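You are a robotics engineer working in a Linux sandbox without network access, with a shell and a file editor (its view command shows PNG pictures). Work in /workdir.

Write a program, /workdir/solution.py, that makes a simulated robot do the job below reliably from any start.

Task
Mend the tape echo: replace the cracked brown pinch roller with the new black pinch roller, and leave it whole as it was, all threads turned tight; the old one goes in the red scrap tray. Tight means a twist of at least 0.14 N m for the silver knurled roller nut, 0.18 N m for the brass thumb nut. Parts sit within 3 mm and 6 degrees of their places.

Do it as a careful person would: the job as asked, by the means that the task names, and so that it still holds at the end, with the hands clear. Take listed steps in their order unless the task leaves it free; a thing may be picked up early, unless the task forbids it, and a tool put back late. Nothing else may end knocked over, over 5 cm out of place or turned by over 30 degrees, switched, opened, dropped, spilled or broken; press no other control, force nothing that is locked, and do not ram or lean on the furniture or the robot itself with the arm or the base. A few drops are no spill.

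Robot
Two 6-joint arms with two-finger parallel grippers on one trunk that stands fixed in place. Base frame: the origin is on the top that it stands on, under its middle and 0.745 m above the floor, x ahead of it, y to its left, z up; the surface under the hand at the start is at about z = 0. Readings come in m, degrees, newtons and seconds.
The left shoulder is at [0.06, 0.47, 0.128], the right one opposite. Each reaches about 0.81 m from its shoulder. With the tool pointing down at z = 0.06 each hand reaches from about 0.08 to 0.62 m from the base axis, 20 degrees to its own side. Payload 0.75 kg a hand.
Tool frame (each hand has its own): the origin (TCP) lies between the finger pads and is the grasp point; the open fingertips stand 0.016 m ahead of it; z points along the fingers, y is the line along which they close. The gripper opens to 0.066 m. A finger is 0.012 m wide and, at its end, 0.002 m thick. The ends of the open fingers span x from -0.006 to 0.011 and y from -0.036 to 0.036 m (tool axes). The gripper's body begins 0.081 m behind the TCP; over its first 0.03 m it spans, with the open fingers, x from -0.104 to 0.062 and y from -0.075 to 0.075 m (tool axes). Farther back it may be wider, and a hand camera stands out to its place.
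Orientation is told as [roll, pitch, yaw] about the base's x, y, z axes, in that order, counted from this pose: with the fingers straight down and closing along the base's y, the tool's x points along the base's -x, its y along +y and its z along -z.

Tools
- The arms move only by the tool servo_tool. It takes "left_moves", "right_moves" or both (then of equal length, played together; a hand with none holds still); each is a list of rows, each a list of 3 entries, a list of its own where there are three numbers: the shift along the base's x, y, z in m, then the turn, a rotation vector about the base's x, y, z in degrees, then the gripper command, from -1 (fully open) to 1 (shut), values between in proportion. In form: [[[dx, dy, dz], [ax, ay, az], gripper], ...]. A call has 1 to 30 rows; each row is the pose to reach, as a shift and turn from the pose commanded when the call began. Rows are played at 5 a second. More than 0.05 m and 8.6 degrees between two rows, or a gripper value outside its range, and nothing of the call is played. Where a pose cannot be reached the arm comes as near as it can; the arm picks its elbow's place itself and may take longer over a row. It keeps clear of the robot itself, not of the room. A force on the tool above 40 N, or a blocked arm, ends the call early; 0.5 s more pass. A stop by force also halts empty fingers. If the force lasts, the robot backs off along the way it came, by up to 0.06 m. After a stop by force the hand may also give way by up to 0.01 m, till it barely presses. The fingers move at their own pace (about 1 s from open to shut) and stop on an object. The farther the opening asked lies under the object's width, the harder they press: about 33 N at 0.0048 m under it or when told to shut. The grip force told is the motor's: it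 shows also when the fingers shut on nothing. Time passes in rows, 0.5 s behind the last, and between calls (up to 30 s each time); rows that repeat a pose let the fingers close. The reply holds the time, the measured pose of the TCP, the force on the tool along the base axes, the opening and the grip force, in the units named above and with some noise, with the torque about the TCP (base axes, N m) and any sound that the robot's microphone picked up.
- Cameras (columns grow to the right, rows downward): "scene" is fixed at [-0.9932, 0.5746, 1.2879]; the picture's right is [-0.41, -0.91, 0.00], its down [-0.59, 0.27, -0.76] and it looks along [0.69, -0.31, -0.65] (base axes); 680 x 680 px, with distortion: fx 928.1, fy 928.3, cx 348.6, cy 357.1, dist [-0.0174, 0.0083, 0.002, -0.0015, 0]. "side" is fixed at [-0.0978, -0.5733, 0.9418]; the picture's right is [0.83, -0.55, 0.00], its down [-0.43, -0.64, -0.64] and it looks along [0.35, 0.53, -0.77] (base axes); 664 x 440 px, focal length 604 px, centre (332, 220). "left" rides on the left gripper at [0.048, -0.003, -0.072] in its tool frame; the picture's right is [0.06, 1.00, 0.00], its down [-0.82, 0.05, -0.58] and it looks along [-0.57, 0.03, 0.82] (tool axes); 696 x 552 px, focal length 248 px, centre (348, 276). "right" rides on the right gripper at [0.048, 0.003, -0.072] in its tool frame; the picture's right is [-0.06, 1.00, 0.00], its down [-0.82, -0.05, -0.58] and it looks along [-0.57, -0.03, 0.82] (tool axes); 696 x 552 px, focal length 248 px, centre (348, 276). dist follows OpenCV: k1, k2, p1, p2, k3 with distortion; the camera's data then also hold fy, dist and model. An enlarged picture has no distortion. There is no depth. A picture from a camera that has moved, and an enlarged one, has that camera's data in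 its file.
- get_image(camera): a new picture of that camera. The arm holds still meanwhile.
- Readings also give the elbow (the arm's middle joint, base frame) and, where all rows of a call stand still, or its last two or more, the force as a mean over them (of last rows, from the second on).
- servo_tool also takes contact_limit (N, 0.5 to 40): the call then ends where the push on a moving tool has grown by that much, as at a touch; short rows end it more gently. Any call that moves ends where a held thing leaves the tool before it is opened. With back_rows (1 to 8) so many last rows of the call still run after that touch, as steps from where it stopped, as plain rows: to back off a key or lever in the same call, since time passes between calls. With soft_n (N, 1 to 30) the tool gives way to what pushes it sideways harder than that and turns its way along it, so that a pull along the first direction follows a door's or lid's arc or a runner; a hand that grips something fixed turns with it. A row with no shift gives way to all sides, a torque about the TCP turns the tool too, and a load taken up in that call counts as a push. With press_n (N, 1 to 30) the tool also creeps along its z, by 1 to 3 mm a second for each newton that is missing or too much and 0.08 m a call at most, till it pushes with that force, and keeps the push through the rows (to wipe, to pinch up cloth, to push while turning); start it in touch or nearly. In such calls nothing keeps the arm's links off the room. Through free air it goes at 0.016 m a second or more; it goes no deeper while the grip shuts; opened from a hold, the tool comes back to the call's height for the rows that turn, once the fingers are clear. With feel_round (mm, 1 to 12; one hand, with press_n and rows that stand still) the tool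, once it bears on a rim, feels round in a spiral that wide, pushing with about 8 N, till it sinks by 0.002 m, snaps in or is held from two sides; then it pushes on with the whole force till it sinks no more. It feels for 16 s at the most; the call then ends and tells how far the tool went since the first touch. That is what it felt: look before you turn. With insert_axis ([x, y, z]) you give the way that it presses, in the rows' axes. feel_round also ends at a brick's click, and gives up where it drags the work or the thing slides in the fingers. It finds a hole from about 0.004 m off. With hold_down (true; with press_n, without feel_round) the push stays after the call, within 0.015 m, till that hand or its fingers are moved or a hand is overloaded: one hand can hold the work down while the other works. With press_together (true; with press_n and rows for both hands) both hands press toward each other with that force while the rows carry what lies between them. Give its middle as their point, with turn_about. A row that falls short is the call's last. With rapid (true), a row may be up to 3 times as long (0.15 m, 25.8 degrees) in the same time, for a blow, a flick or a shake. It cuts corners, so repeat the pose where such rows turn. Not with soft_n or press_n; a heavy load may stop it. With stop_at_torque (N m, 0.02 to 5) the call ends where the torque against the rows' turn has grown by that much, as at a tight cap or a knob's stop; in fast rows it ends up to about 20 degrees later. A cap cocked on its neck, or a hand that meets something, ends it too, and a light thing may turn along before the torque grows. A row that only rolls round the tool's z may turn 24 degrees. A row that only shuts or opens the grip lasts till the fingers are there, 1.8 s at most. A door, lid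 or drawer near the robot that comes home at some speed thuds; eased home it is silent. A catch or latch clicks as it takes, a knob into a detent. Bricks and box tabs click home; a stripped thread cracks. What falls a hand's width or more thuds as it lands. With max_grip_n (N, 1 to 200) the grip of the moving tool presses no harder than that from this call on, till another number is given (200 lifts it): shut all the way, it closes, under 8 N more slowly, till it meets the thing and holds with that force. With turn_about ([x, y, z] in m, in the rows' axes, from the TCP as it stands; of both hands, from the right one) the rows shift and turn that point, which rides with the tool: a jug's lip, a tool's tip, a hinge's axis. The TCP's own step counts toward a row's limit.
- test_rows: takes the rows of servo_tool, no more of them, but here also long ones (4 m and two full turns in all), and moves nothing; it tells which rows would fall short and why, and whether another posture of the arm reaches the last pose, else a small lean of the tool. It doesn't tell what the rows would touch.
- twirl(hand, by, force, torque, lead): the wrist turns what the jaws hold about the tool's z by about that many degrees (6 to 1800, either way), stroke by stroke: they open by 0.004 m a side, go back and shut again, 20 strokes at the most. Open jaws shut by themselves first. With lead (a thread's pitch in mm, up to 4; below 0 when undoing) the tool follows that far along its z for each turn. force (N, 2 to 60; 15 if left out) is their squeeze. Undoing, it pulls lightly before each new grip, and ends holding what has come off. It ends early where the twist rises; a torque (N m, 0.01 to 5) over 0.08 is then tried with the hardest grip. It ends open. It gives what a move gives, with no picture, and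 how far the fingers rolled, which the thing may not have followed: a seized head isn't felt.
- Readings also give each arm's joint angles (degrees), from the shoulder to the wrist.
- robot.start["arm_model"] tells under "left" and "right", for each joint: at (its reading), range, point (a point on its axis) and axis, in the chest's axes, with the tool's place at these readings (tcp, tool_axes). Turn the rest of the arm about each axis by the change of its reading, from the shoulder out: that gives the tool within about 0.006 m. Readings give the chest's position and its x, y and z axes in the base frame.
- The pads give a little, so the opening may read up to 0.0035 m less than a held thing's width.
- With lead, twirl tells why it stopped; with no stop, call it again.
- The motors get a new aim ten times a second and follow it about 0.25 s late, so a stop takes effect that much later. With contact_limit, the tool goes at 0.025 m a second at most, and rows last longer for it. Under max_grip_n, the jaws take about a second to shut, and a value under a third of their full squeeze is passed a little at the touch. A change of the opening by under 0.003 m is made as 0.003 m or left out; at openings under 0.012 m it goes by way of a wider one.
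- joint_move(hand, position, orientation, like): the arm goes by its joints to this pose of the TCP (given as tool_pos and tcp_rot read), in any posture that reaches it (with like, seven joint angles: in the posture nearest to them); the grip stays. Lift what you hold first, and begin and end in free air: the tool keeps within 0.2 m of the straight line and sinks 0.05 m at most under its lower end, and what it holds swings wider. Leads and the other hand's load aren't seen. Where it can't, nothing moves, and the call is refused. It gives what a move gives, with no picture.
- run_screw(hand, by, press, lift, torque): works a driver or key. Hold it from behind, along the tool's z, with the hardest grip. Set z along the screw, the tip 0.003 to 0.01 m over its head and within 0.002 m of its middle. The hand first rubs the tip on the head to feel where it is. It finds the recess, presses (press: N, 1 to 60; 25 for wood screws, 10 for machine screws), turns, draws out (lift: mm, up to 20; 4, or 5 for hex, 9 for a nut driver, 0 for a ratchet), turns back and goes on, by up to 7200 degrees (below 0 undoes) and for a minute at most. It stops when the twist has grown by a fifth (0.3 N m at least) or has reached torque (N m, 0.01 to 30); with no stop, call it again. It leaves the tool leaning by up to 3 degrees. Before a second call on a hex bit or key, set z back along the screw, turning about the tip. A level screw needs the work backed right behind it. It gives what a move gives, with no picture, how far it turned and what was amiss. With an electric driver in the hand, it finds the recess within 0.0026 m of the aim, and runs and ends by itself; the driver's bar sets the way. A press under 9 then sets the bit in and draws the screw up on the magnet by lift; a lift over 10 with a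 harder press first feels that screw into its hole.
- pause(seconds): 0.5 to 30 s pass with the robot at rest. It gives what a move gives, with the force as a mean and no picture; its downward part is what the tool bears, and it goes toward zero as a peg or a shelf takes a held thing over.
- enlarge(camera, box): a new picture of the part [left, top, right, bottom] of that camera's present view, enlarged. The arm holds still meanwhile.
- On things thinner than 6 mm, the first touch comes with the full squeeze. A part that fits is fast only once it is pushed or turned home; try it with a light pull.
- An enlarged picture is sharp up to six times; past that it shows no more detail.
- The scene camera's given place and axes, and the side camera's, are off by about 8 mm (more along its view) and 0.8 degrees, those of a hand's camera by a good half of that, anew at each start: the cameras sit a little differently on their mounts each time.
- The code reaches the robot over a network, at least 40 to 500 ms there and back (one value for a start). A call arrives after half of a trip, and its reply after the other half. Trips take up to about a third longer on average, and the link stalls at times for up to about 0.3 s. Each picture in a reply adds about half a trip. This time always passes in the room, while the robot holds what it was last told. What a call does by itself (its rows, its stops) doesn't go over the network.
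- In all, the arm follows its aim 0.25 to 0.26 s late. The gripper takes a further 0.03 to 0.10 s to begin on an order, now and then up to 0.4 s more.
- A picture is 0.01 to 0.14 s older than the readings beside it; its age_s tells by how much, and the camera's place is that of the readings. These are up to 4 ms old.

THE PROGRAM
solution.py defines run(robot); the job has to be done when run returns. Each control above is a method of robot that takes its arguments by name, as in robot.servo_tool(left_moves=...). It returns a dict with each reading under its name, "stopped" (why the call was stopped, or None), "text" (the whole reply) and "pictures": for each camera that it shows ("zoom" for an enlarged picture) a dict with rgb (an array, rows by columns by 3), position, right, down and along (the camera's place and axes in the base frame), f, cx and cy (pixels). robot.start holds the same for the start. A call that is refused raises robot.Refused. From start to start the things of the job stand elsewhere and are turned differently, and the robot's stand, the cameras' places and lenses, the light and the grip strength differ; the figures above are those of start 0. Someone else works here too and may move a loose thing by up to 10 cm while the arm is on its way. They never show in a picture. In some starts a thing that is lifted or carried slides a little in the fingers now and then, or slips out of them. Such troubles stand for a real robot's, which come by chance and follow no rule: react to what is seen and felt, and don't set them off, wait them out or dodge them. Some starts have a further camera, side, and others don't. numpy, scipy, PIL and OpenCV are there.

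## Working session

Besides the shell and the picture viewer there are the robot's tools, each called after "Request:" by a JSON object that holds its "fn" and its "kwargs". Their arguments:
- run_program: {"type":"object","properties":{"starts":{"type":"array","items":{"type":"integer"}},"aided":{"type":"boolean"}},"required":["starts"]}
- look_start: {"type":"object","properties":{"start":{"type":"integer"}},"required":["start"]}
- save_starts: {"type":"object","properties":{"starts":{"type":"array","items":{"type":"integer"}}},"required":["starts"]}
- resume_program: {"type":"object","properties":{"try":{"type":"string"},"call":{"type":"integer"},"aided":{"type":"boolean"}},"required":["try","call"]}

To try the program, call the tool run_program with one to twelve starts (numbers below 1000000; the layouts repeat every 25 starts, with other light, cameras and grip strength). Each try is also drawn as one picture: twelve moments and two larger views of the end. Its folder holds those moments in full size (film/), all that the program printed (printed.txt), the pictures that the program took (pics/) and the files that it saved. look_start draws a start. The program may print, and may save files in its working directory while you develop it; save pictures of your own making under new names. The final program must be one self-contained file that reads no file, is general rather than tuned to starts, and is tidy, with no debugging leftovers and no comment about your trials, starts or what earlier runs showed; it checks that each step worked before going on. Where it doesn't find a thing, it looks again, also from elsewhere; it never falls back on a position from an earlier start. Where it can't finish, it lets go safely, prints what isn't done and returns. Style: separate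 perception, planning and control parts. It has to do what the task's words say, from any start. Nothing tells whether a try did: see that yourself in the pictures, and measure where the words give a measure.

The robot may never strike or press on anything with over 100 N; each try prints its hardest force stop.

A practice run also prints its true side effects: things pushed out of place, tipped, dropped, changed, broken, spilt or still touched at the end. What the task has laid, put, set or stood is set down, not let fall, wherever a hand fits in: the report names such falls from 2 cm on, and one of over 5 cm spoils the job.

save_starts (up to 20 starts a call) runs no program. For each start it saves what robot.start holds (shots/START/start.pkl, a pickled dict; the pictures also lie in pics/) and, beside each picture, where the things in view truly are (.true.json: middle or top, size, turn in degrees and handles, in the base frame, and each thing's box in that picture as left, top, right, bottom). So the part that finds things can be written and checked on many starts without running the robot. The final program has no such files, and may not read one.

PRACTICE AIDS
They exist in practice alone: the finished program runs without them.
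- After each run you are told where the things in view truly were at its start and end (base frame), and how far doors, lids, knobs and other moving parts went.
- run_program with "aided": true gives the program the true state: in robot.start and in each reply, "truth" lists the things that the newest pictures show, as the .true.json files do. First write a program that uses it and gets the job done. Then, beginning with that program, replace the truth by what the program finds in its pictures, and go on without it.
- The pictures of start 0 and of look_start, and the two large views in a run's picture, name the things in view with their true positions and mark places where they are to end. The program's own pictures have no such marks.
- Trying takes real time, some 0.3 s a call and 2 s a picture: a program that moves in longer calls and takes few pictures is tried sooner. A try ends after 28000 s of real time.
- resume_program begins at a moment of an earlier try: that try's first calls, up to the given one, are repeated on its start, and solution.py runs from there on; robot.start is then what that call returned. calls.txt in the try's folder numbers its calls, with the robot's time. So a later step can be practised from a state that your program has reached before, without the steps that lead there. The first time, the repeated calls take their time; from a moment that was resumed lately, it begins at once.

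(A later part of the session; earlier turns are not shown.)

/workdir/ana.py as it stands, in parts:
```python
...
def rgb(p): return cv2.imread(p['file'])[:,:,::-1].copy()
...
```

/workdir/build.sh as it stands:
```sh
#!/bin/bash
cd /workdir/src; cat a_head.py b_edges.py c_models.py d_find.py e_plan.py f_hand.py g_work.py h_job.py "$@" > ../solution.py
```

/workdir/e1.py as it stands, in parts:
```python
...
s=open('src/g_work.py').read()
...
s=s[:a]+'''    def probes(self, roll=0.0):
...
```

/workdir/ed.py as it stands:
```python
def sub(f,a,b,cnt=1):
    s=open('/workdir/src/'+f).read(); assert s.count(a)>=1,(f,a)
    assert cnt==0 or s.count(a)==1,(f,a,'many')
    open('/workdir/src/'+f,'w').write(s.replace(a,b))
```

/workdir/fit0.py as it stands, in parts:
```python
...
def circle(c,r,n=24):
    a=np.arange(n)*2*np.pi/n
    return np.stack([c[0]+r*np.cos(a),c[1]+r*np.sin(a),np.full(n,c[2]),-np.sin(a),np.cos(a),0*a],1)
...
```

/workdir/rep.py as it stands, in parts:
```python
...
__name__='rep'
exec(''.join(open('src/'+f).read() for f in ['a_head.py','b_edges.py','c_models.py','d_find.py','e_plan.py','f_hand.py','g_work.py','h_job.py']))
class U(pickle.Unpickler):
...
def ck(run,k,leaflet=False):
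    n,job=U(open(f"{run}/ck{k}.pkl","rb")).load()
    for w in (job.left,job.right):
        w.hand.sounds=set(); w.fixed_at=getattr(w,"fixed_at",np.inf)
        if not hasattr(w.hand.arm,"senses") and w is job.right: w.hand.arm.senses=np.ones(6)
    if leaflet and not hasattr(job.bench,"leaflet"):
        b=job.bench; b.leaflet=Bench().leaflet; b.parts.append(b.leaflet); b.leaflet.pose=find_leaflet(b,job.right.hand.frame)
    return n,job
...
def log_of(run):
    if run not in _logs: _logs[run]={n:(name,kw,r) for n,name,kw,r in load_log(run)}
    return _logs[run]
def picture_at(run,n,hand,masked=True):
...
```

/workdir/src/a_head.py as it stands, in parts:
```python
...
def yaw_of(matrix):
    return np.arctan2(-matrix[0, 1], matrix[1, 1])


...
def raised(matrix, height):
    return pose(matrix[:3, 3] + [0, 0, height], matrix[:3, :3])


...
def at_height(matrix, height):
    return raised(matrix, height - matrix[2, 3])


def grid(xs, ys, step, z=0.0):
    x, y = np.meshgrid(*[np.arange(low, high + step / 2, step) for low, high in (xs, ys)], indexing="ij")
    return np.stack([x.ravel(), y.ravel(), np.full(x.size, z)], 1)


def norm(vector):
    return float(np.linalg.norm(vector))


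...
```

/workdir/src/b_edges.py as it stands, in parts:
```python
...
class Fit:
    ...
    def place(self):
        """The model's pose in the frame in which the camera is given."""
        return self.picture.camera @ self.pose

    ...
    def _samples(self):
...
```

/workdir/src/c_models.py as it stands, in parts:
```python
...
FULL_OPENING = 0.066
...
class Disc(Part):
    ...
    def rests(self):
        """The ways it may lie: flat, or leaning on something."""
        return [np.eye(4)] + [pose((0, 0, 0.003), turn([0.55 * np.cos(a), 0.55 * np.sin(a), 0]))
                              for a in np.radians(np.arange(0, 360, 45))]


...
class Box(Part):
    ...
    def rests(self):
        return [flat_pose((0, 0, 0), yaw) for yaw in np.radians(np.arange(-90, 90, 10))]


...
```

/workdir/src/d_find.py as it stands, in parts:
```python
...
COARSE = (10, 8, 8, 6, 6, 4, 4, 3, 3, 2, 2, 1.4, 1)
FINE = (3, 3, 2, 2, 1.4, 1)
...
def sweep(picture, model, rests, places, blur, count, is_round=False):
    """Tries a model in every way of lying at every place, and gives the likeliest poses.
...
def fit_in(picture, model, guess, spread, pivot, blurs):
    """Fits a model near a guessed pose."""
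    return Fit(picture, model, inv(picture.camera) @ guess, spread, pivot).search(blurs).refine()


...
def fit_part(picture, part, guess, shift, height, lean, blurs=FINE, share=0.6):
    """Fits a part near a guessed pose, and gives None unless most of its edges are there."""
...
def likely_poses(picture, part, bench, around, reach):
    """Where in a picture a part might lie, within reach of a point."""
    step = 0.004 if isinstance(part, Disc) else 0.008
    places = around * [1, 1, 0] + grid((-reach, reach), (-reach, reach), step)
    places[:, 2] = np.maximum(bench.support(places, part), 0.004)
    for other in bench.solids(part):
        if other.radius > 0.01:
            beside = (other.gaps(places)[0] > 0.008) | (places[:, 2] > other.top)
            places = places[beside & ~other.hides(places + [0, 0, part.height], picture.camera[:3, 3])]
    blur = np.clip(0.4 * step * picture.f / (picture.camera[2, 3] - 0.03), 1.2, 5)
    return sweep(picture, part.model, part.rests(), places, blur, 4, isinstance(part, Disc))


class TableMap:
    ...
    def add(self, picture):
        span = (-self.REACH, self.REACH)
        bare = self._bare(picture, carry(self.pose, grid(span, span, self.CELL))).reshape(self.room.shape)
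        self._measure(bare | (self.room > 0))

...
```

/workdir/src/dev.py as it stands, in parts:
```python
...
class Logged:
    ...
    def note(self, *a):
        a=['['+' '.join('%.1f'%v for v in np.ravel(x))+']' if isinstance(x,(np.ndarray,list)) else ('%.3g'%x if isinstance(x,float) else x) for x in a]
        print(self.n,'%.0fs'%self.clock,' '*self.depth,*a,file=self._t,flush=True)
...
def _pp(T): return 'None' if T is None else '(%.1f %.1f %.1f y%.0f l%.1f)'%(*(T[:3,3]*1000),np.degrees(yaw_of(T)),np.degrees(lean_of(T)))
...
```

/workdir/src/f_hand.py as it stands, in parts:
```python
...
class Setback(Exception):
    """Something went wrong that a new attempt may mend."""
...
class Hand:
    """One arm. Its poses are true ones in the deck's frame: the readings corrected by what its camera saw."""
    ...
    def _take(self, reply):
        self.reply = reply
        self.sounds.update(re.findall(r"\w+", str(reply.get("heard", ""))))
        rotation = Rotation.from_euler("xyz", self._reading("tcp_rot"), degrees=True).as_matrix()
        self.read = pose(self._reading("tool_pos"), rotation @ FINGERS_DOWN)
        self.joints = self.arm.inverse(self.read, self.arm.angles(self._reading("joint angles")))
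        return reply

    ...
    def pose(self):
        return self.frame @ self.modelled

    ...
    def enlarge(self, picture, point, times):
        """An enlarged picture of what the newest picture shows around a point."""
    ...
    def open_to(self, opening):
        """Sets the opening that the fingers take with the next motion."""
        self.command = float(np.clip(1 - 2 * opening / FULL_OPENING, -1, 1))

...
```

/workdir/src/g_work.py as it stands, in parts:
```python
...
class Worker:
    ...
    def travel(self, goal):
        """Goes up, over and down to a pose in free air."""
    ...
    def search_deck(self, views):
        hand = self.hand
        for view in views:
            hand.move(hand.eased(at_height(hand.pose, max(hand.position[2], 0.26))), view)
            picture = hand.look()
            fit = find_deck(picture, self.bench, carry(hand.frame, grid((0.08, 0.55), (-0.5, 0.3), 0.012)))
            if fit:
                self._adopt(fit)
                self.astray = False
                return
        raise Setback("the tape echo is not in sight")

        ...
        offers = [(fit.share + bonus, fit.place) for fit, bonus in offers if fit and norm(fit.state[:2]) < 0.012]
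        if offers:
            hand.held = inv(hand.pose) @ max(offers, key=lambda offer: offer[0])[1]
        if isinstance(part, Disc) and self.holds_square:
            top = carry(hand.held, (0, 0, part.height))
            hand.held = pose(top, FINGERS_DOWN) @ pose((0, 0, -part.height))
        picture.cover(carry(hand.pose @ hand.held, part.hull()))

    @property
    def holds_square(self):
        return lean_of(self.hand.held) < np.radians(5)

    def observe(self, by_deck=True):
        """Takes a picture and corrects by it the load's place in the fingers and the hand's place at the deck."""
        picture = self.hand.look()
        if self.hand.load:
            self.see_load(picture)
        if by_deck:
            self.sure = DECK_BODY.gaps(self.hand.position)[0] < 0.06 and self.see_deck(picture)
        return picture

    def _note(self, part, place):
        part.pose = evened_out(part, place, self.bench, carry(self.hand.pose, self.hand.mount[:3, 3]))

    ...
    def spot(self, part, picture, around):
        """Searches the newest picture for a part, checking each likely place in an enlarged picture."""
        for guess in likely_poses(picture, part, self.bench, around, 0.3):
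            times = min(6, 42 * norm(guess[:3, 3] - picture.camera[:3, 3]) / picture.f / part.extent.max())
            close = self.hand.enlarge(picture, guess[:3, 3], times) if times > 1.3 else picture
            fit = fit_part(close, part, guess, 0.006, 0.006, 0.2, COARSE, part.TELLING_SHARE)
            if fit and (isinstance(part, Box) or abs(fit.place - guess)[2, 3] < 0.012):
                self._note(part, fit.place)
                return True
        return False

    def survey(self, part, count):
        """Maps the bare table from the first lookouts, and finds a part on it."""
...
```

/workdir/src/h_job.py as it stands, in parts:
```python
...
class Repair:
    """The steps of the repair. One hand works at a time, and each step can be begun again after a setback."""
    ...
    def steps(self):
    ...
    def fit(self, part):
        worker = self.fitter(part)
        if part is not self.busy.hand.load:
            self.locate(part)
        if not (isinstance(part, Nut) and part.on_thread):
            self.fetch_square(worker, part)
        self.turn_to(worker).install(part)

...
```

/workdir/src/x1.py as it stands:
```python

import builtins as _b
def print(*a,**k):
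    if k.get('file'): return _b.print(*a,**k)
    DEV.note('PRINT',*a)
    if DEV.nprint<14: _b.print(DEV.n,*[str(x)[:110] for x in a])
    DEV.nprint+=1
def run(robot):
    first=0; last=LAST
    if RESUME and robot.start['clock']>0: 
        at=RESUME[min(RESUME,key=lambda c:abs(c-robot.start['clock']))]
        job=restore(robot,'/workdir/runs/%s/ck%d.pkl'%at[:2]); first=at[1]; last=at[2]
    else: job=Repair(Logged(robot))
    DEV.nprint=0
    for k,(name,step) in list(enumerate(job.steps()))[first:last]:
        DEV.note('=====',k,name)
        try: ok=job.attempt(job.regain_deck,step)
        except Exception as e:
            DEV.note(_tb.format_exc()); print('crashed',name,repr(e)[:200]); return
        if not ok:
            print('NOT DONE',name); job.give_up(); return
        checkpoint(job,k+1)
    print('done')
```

```bash
cd /workdir && cat > /tmp/p2.py <<'EOF'
import sys; sys.path.insert(0,'/workdir')
from ed import sub
sub('d_find.py','''    """Where in a picture a part might lie, within reach of a point."""
''','''    """Where in a picture a part might lie: on its pins if it was lost over them, or within reach of a point."""
''')
sub('d_find.py','''    return sweep(picture, part.model, part.rests(), places, blur, 4, isinstance(part, Disc))
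''','''    areas = [(places, 4)]
    if part.lost_at_pins:
        near = part.home[:3, 3] * [1, 1, 0] + grid(*[np.array([-1, 1]) * part.half.min()] * 2, step / 2)
        areas = [(near + [0, 0, height], 1) for height in (part.home[2, 3], part.perch)] + areas
    return [guess for area, count in areas
            for guess in sweep(picture, part.model, part.rests(), area, blur, count, isinstance(part, Disc))]
''')
sub('c_models.py','''    @property
    def perch(self):
''','''    @property
    def lost_at_pins(self):
        return not (self.home is None or self.last_pose is None) and norm((self.last_pose - self.home)[:2, 3]) < 0.06

    @property
    def perch(self):
''')
sub('g_work.py','''            if fit and (isinstance(part, Box) or abs(fit.place - guess)[2, 3] < 0.012):
''','''            if fit and fit.doubt < 0.0025 and (isinstance(part, Box) or abs(fit.place - guess)[2, 3] < 0.012):
''')
EOF
python3 /tmp/p2.py; cat > t95.py <<'EOF'
from rep import *
run='runs/036_start118'
n,job=ck(run,5); w=job.right; b=job.bench; h=w.hand
h._take(log_of(run)[171][2]); b.lid.pose=None; b.lid.last_pose=raised(b.lid.home,0.09)
for n in (176,178,181,183,185,187,189):
    pic=picture_at(run,n,h); t=time.time()
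    out=[]
    for g in likely_poses(pic,b.lid,b,h.position,0.3):
        f=fit_in(pic,b.lid.model,g,[.006,.006,.006,.2,.2,.2],(0,0,b.lid.height),COARSE)
        out.append((np.round(f.place[:3,3]*1e3).tolist(),round(f.share,2),round(f.doubt*1e3,1)))
    print(n,'%.1fs'%(time.time()-t),out[:3])
EOF
python3 t95.py
```

```text
176 3.4s [([6.0, -1.0, 74.0], 0.69, 0.4), ([7.0, -1.0, 74.0], 0.66, 0.4), ([136.0, -115.0, 7.0], 0.34, 3.0)]
178 3.4s [([-2.0, 0.0, 69.0], 0.96, 0.3), ([-45.0, 1.0, 84.0], 0.53, 0.5), ([-178.0, -79.0, 29.0], 0.56, 3.8)]
181 3.4s [([-1.0, -0.0, 69.0], 0.99, 0.3), ([-13.0, 16.0, 110.0], 0.95, 0.4), ([-7.0, -51.0, 71.0], 0.64, 0.7)]
183 4.0s [([-2.0, 14.0, 70.0], 0.77, 0.5), ([-25.0, -2.0, 104.0], 0.63, 0.6), ([144.0, 297.0, 7.0], 0.58, 1.2)]
185 3.7s [([-1.0, 13.0, 75.0], 0.54, 1.0), ([-52.0, 7.0, 93.0], 0.75, 0.7), ([-167.0, -4.0, 5.0], 0.4, 1.2)]
187 3.5s [([2.0, 6.0, 79.0], 0.78, 0.4), ([16.0, 26.0, 102.0], 0.66, 0.3), ([148.0, 281.0, 1.0], 0.42, 0.8)]
189 3.7s [([14.0, -27.0, 71.0], 0.47, 1.4), ([18.0, -25.0, 92.0], 0.5, 0.5), ([19.0, -30.0, 78.0], 0.6, 0.4)]
```

```bash
cd /workdir && cat > t96.py <<'EOF'
from rep import *
run='runs/036_start118'
n,job=ck(run,5); w=job.right; b=job.bench; h=w.hand
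h._take(log_of(run)[171][2]); b.lid.pose=None; b.lid.last_pose=raised(b.lid.home,0.09)
ims=[]
for n in (176,178,181,183,185,187):
    pic=picture_at(run,n,h); im=(pic.rgb[:,:,::-1].astype(float)*1.6).clip(0,255).astype(np.uint8).copy()
    out=[]
    for sp,bl in (([.003,.003,.003,.03,.03,.03],FINE),([.006,.006,.006,.05,.05,.06],COARSE[2:])):
        f=fit_in(pic,b.lid.model,b.lid.home,sp,(0,0,b.lid.height),bl)
        out.append((np.round(f.place[:3,3]*1e3).tolist(),round(f.share,2),round(f.doubt*1e3,1)))
    print(n,out)
    gs=likely_poses(pic,b.lid,b,h.position,0.3)
    for g,col in zip(gs[:2],((0,255,0),(255,128,0))):
        print('   guess',np.round(g[:3,3]*1e3),round(np.degrees(yaw_of(g))))
        f=fit_in(pic,b.lid.model,g,[.006,.006,.006,.2,.2,.2],(0,0,b.lid.height),COARSE)
        for q in f._samples()[1]: cv2.circle(im,tuple(np.round(q).astype(int)),1,col,-1)
    ims.append(cv2.resize(im,(522,414),interpolation=cv2.INTER_AREA))
cv2.imwrite('v.png',np.vstack([np.hstack(ims[:3]),np.hstack(ims[3:])]))
EOF
python3 t96.py
```

```text
176 [([-2.0, 0.0, 69.0], 0.95, 0.3), ([-2.0, 0.0, 69.0], 0.94, 0.3)]
   guess [-2. -6. 70.] 0
   guess [-6. -2. 88.] 0
178 [([-2.0, 0.0, 69.0], 0.96, 0.3), ([-2.0, 0.0, 69.0], 0.96, 0.3)]
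   guess [-2.  2. 70.] 0
   guess [-46.  10.  88.] 0
181 [([-1.0, -0.0, 69.0], 0.99, 0.3), ([-1.0, -0.0, 69.0], 0.99, 0.3)]
   guess [-2. -2. 70.] 0
   guess [-22.   6.  88.] 0
183 [([-1.0, 0.0, 70.0], 0.98, 0.4), ([-1.0, 0.0, 70.0], 0.98, 0.4)]
   guess [-2. 14. 70.] 0
   guess [-30.   6.  88.] 0
185 [([-2.0, 0.0, 69.0], 0.98, 0.6), ([-2.0, 0.0, 69.0], 0.98, 0.6)]
   guess [-2. 14. 70.] 0
   guess [-50.   6.  88.] 0
187 [([-2.0, -0.0, 69.0], 0.86, 0.3), ([2.0, 6.0, 79.0], 0.76, 0.4)]
   guess [-2.  2. 70.] 0
   guess [10. 30. 88.] 0
```

View /workdir/v.png

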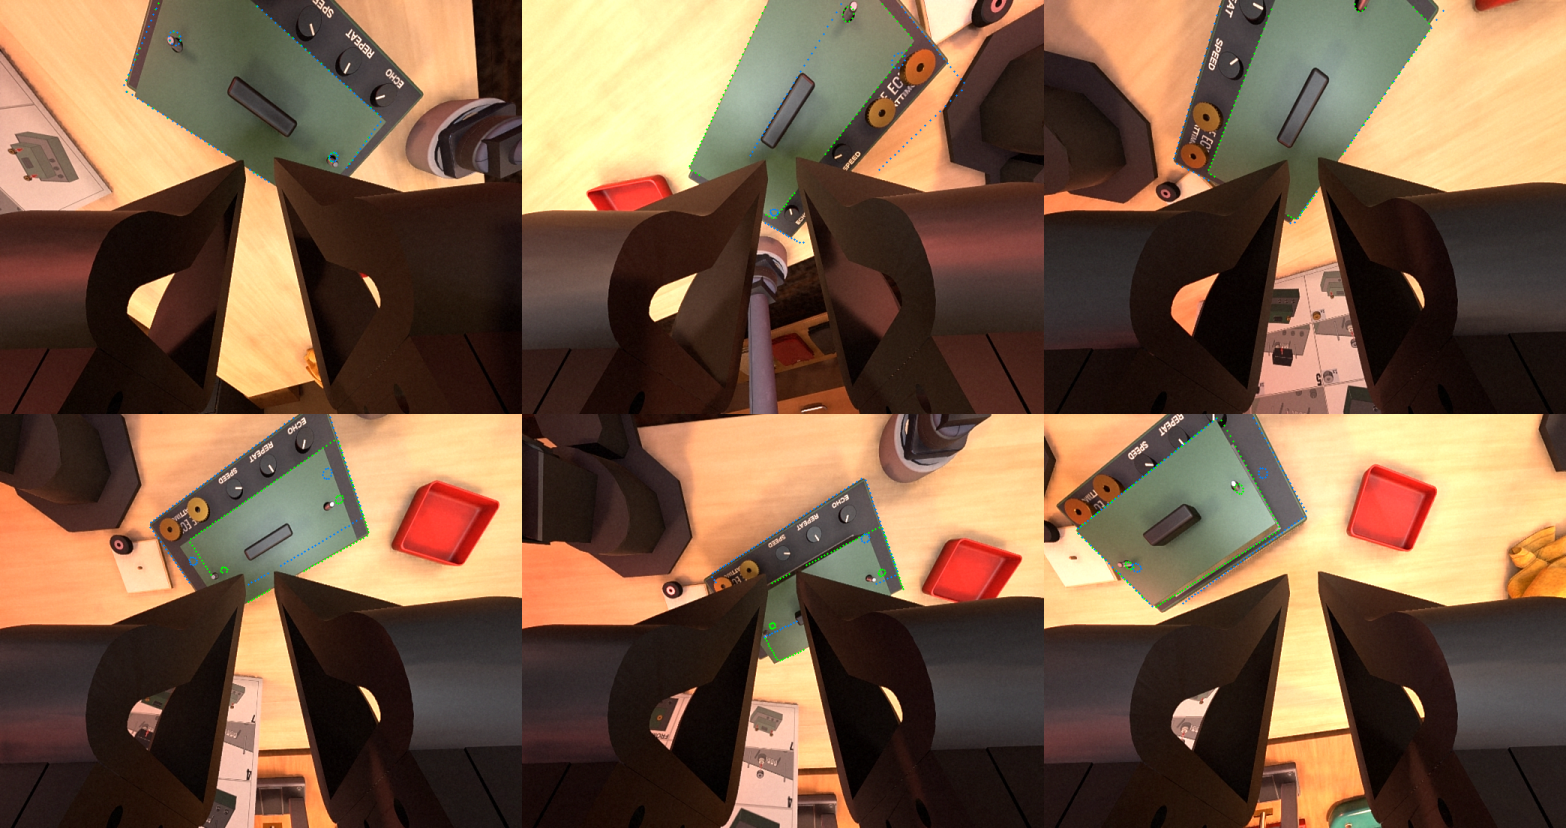

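```bash
cd /workdir && cat > /tmp/p3.py <<'EOF'
import sys; sys.path.insert(0,'/workdir')
from ed import sub
sub('d_find.py','''    areas = [(places, 4)]
    if part.lost_at_pins:
        near = part.home[:3, 3] * [1, 1, 0] + grid(*[np.array([-1, 1]) * part.half.min()] * 2, step / 2)
        areas = [(near + [0, 0, height], 1) for height in (part.home[2, 3], part.perch)] + areas
    return [guess for area, count in areas
            for guess in sweep(picture, part.model, part.rests(), area, blur, count, isinstance(part, Disc))]
''','''    guesses = sweep(picture, part.model, part.rests(), places, blur, 4, isinstance(part, Disc))
    if not part.lost_at_pins:
        return guesses
    if isinstance(part, Box):
        near = at_height(part.home, part.perch)[:3, 3] + grid((-0.03, 0.03), (-0.03, 0.03), step / 2)
        guesses += sweep(picture, part.model, part.rests(), near, blur, 3)
    return [part.home, at_height(part.home, part.perch)] + guesses


def telling_fits(picture, part, guess):
    """The fits near a guessed pose, level or leaning, that can hardly be anything but the part."""
    fits = [fit_part(picture, part, guess, 0.006, 0.006, 0.2, COARSE, part.TELLING_SHARE)]
    if isinstance(part, Box):
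        fits.append(fit_part(picture, part, guess, 0.004, 0.003, 0.05, COARSE[4:], part.TELLING_SHARE))
    return [fit for fit in fits
            if fit and fit.doubt < 0.0025 and (isinstance(part, Box) or abs(fit.place - guess)[2, 3] < 0.012)]
''')
sub('g_work.py','''        for guess in likely_poses(picture, part, self.bench, around, 0.3):
''','''        fits = []
        for guess in likely_poses(picture, part, self.bench, around, 0.3):
''')
sub('g_work.py','''            close = self.hand.enlarge(picture, guess[:3, 3], times) if times > 1.3 else picture
            fit = fit_part(close, part, guess, 0.006, 0.006, 0.2, COARSE, part.TELLING_SHARE)
            if fit and fit.doubt < 0.0025 and (isinstance(part, Box) or abs(fit.place - guess)[2, 3] < 0.012):
                self._note(part, fit.place)
                return True
        return False
''','''            close = self.hand.enlarge(picture, guess[:3, 3], times) if times > 1.3 else picture
            fits += telling_fits(close, part, guess)
            if fits and isinstance(part, Disc):
                break
        if fits:
            self._note(part, max(fits, key=lambda fit: fit.share).place)
        return bool(fits)
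''')
sub('g_work.py','''        for view in views:
            self.travel(view)
            if self.spot(''','''        if not self.hand.load:
            self.hand.open_to(FULL_OPENING)
        for view in views:
            self.travel(view)
            if self.spot(''')
EOF
python3 /tmp/p3.py
cat > src/drop.py <<'EOF'

# dev only: lets the load fall now and then, to test the recovery
ATTEMPTS=6
_D=dict(rng=None,at=None,done=set(),step=0)
_tu=Hand.take_up
def _take_up(h,part):
    _tu(h,part)
    if _D['rng'] is None: _D['rng']=np.random.default_rng(int(abs(sum(DEV.start['right_tool_pos']))*1e4)+DROPSEED)
    r=_D['rng']; key=(_D['step'],); _D['at']=None
    if key not in _D['done'] and r.random()<(P_BOX if isinstance(part,Box) else P_DISC):
        _D['at']=r.uniform(*DROP_RANGE); _D['left']=_D['at']
    _D['done'].add(key)
Hand.take_up=_take_up
_pl=Hand.play
def _play(h,steps,may_stop=False,**o):
    if h.load and _D['at'] is not None and len(steps)>3:
        pts=np.array([np.zeros(3)]+[s[:3] for s in steps]); cum=np.cumsum(np.linalg.norm(np.diff(pts,axis=0),axis=1))
        if cum[-1]>_D['left']:
            k=max(0,int(np.argmax(cum>_D['left']))-1); _D['at']=None
            wide=float(np.clip(1-2*(h.opening+0.005)/FULL_OPENING,-1,1)); part=steps[:k+1]+[steps[min(k+1,len(steps)-1)]]*2
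            rows=[[s[:3].tolist(),np.degrees(s[3:]).tolist(),h.command if i<k else wide] for i,s in enumerate(part)]
            r=h._take(h.robot.servo_tool(**{h.side+'_moves':rows})); h.aim,h.adrift=h.easy_aim,True
            DEV.note('DROP',h.load.name,_pp(h.pose@h.held))
            _pl(h,[np.zeros(6)]); raise Setback('regripped')
        _D['left']-=cum[-1]
    return _pl(h,steps,may_stop,**o)
Hand.play=_play
_at=Repair.attempt
def _attempt(j,*a):
    _D['step']+=1; _D['at']=None
    return _at(j,*a)
Repair.attempt=_attempt
def _truth_after(r,n,w,p,T):
    t=[x for x in (DEV.truth or [])]
    return None
DROPSEED=0; P_BOX=1.0; P_DISC=0.55; DROP_RANGE=(0.02,0.13); NPRINT=0
EOF
sed -i 's/if DEV.nprint<14: _b.print/if DEV.nprint<NPRINT or a[0] in ("done","NOT DONE","crashed"): _b.print/' src/x1.py; echo "NPRINT=14" >> src/res.py; cat src/res.py
cat > t95.py <<'EOF'
from rep import *
run='runs/036_start118'
n,job=ck(run,5); w=job.right; b=job.bench; h=w.hand
h._take(log_of(run)[171][2]); b.lid.pose=None; b.lid.last_pose=raised(b.lid.home,0.09)
for n in (176,178,181,183,185,187,189,405,431):
    pic=picture_at(run,n,h); t=time.time()
    fits=[f for g in likely_poses(pic,b.lid,b,h.position,0.3) for f in telling_fits(pic,b.lid,g)]
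    fits.sort(key=lambda f:-f.share)
    print(n,'%.1fs'%(time.time()-t),[(np.round(f.place[:3,3]*1e3).tolist(),round(f.share,2),f.matched) for f in fits[:4]])
EOF
python3 t95.py
```

```text
RESUME=None
VERBOSE=True
LAST=None
NPRINT=14
176 6.5s [([-2.0, 0.0, 69.0], 0.95, 105)]
178 6.6s [([-2.0, 0.0, 69.0], 0.96, 91), ([-2.0, 0.0, 69.0], 0.96, 91), ([-2.0, 0.0, 69.0], 0.96, 91), ([-2.0, 0.0, 69.0], 0.96, 91)]
181 6.2s [([-1.0, -0.0, 69.0], 0.99, 84), ([-1.0, -0.0, 69.0], 0.99, 84), ([-1.0, -0.0, 69.0], 0.99, 84), ([-1.0, -0.0, 69.0], 0.99, 84)]
183 7.6s [([-1.0, 0.0, 70.0], 0.98, 121), ([-1.0, 0.0, 70.0], 0.98, 121), ([-1.0, 0.0, 70.0], 0.98, 121)]
185 7.2s [([-2.0, 0.0, 69.0], 0.98, 108), ([-2.0, 0.0, 69.0], 0.98, 108), ([-2.0, 0.0, 69.0], 0.98, 108), ([-6.0, -2.0, 82.0], 0.9, 84)]
187 7.1s []
189 7.2s [([23.0, -20.0, 100.0], 0.83, 117), ([16.0, 1.0, 94.0], 0.82, 71)]
405 7.7s [([1.0, 0.0, 72.0], 0.85, 150), ([1.0, 0.0, 72.0], 0.84, 148)]
431 7.0s [([14.0, 1.0, 91.0], 0.84, 86)]
```

```bash
cd /workdir && ./build.sh dev.py res.py x1.py drop.py && cp -r src old/src_037 && python3 -c "import ast;ast.parse(open('solution.py').read())"
```

```text
(no output)
```

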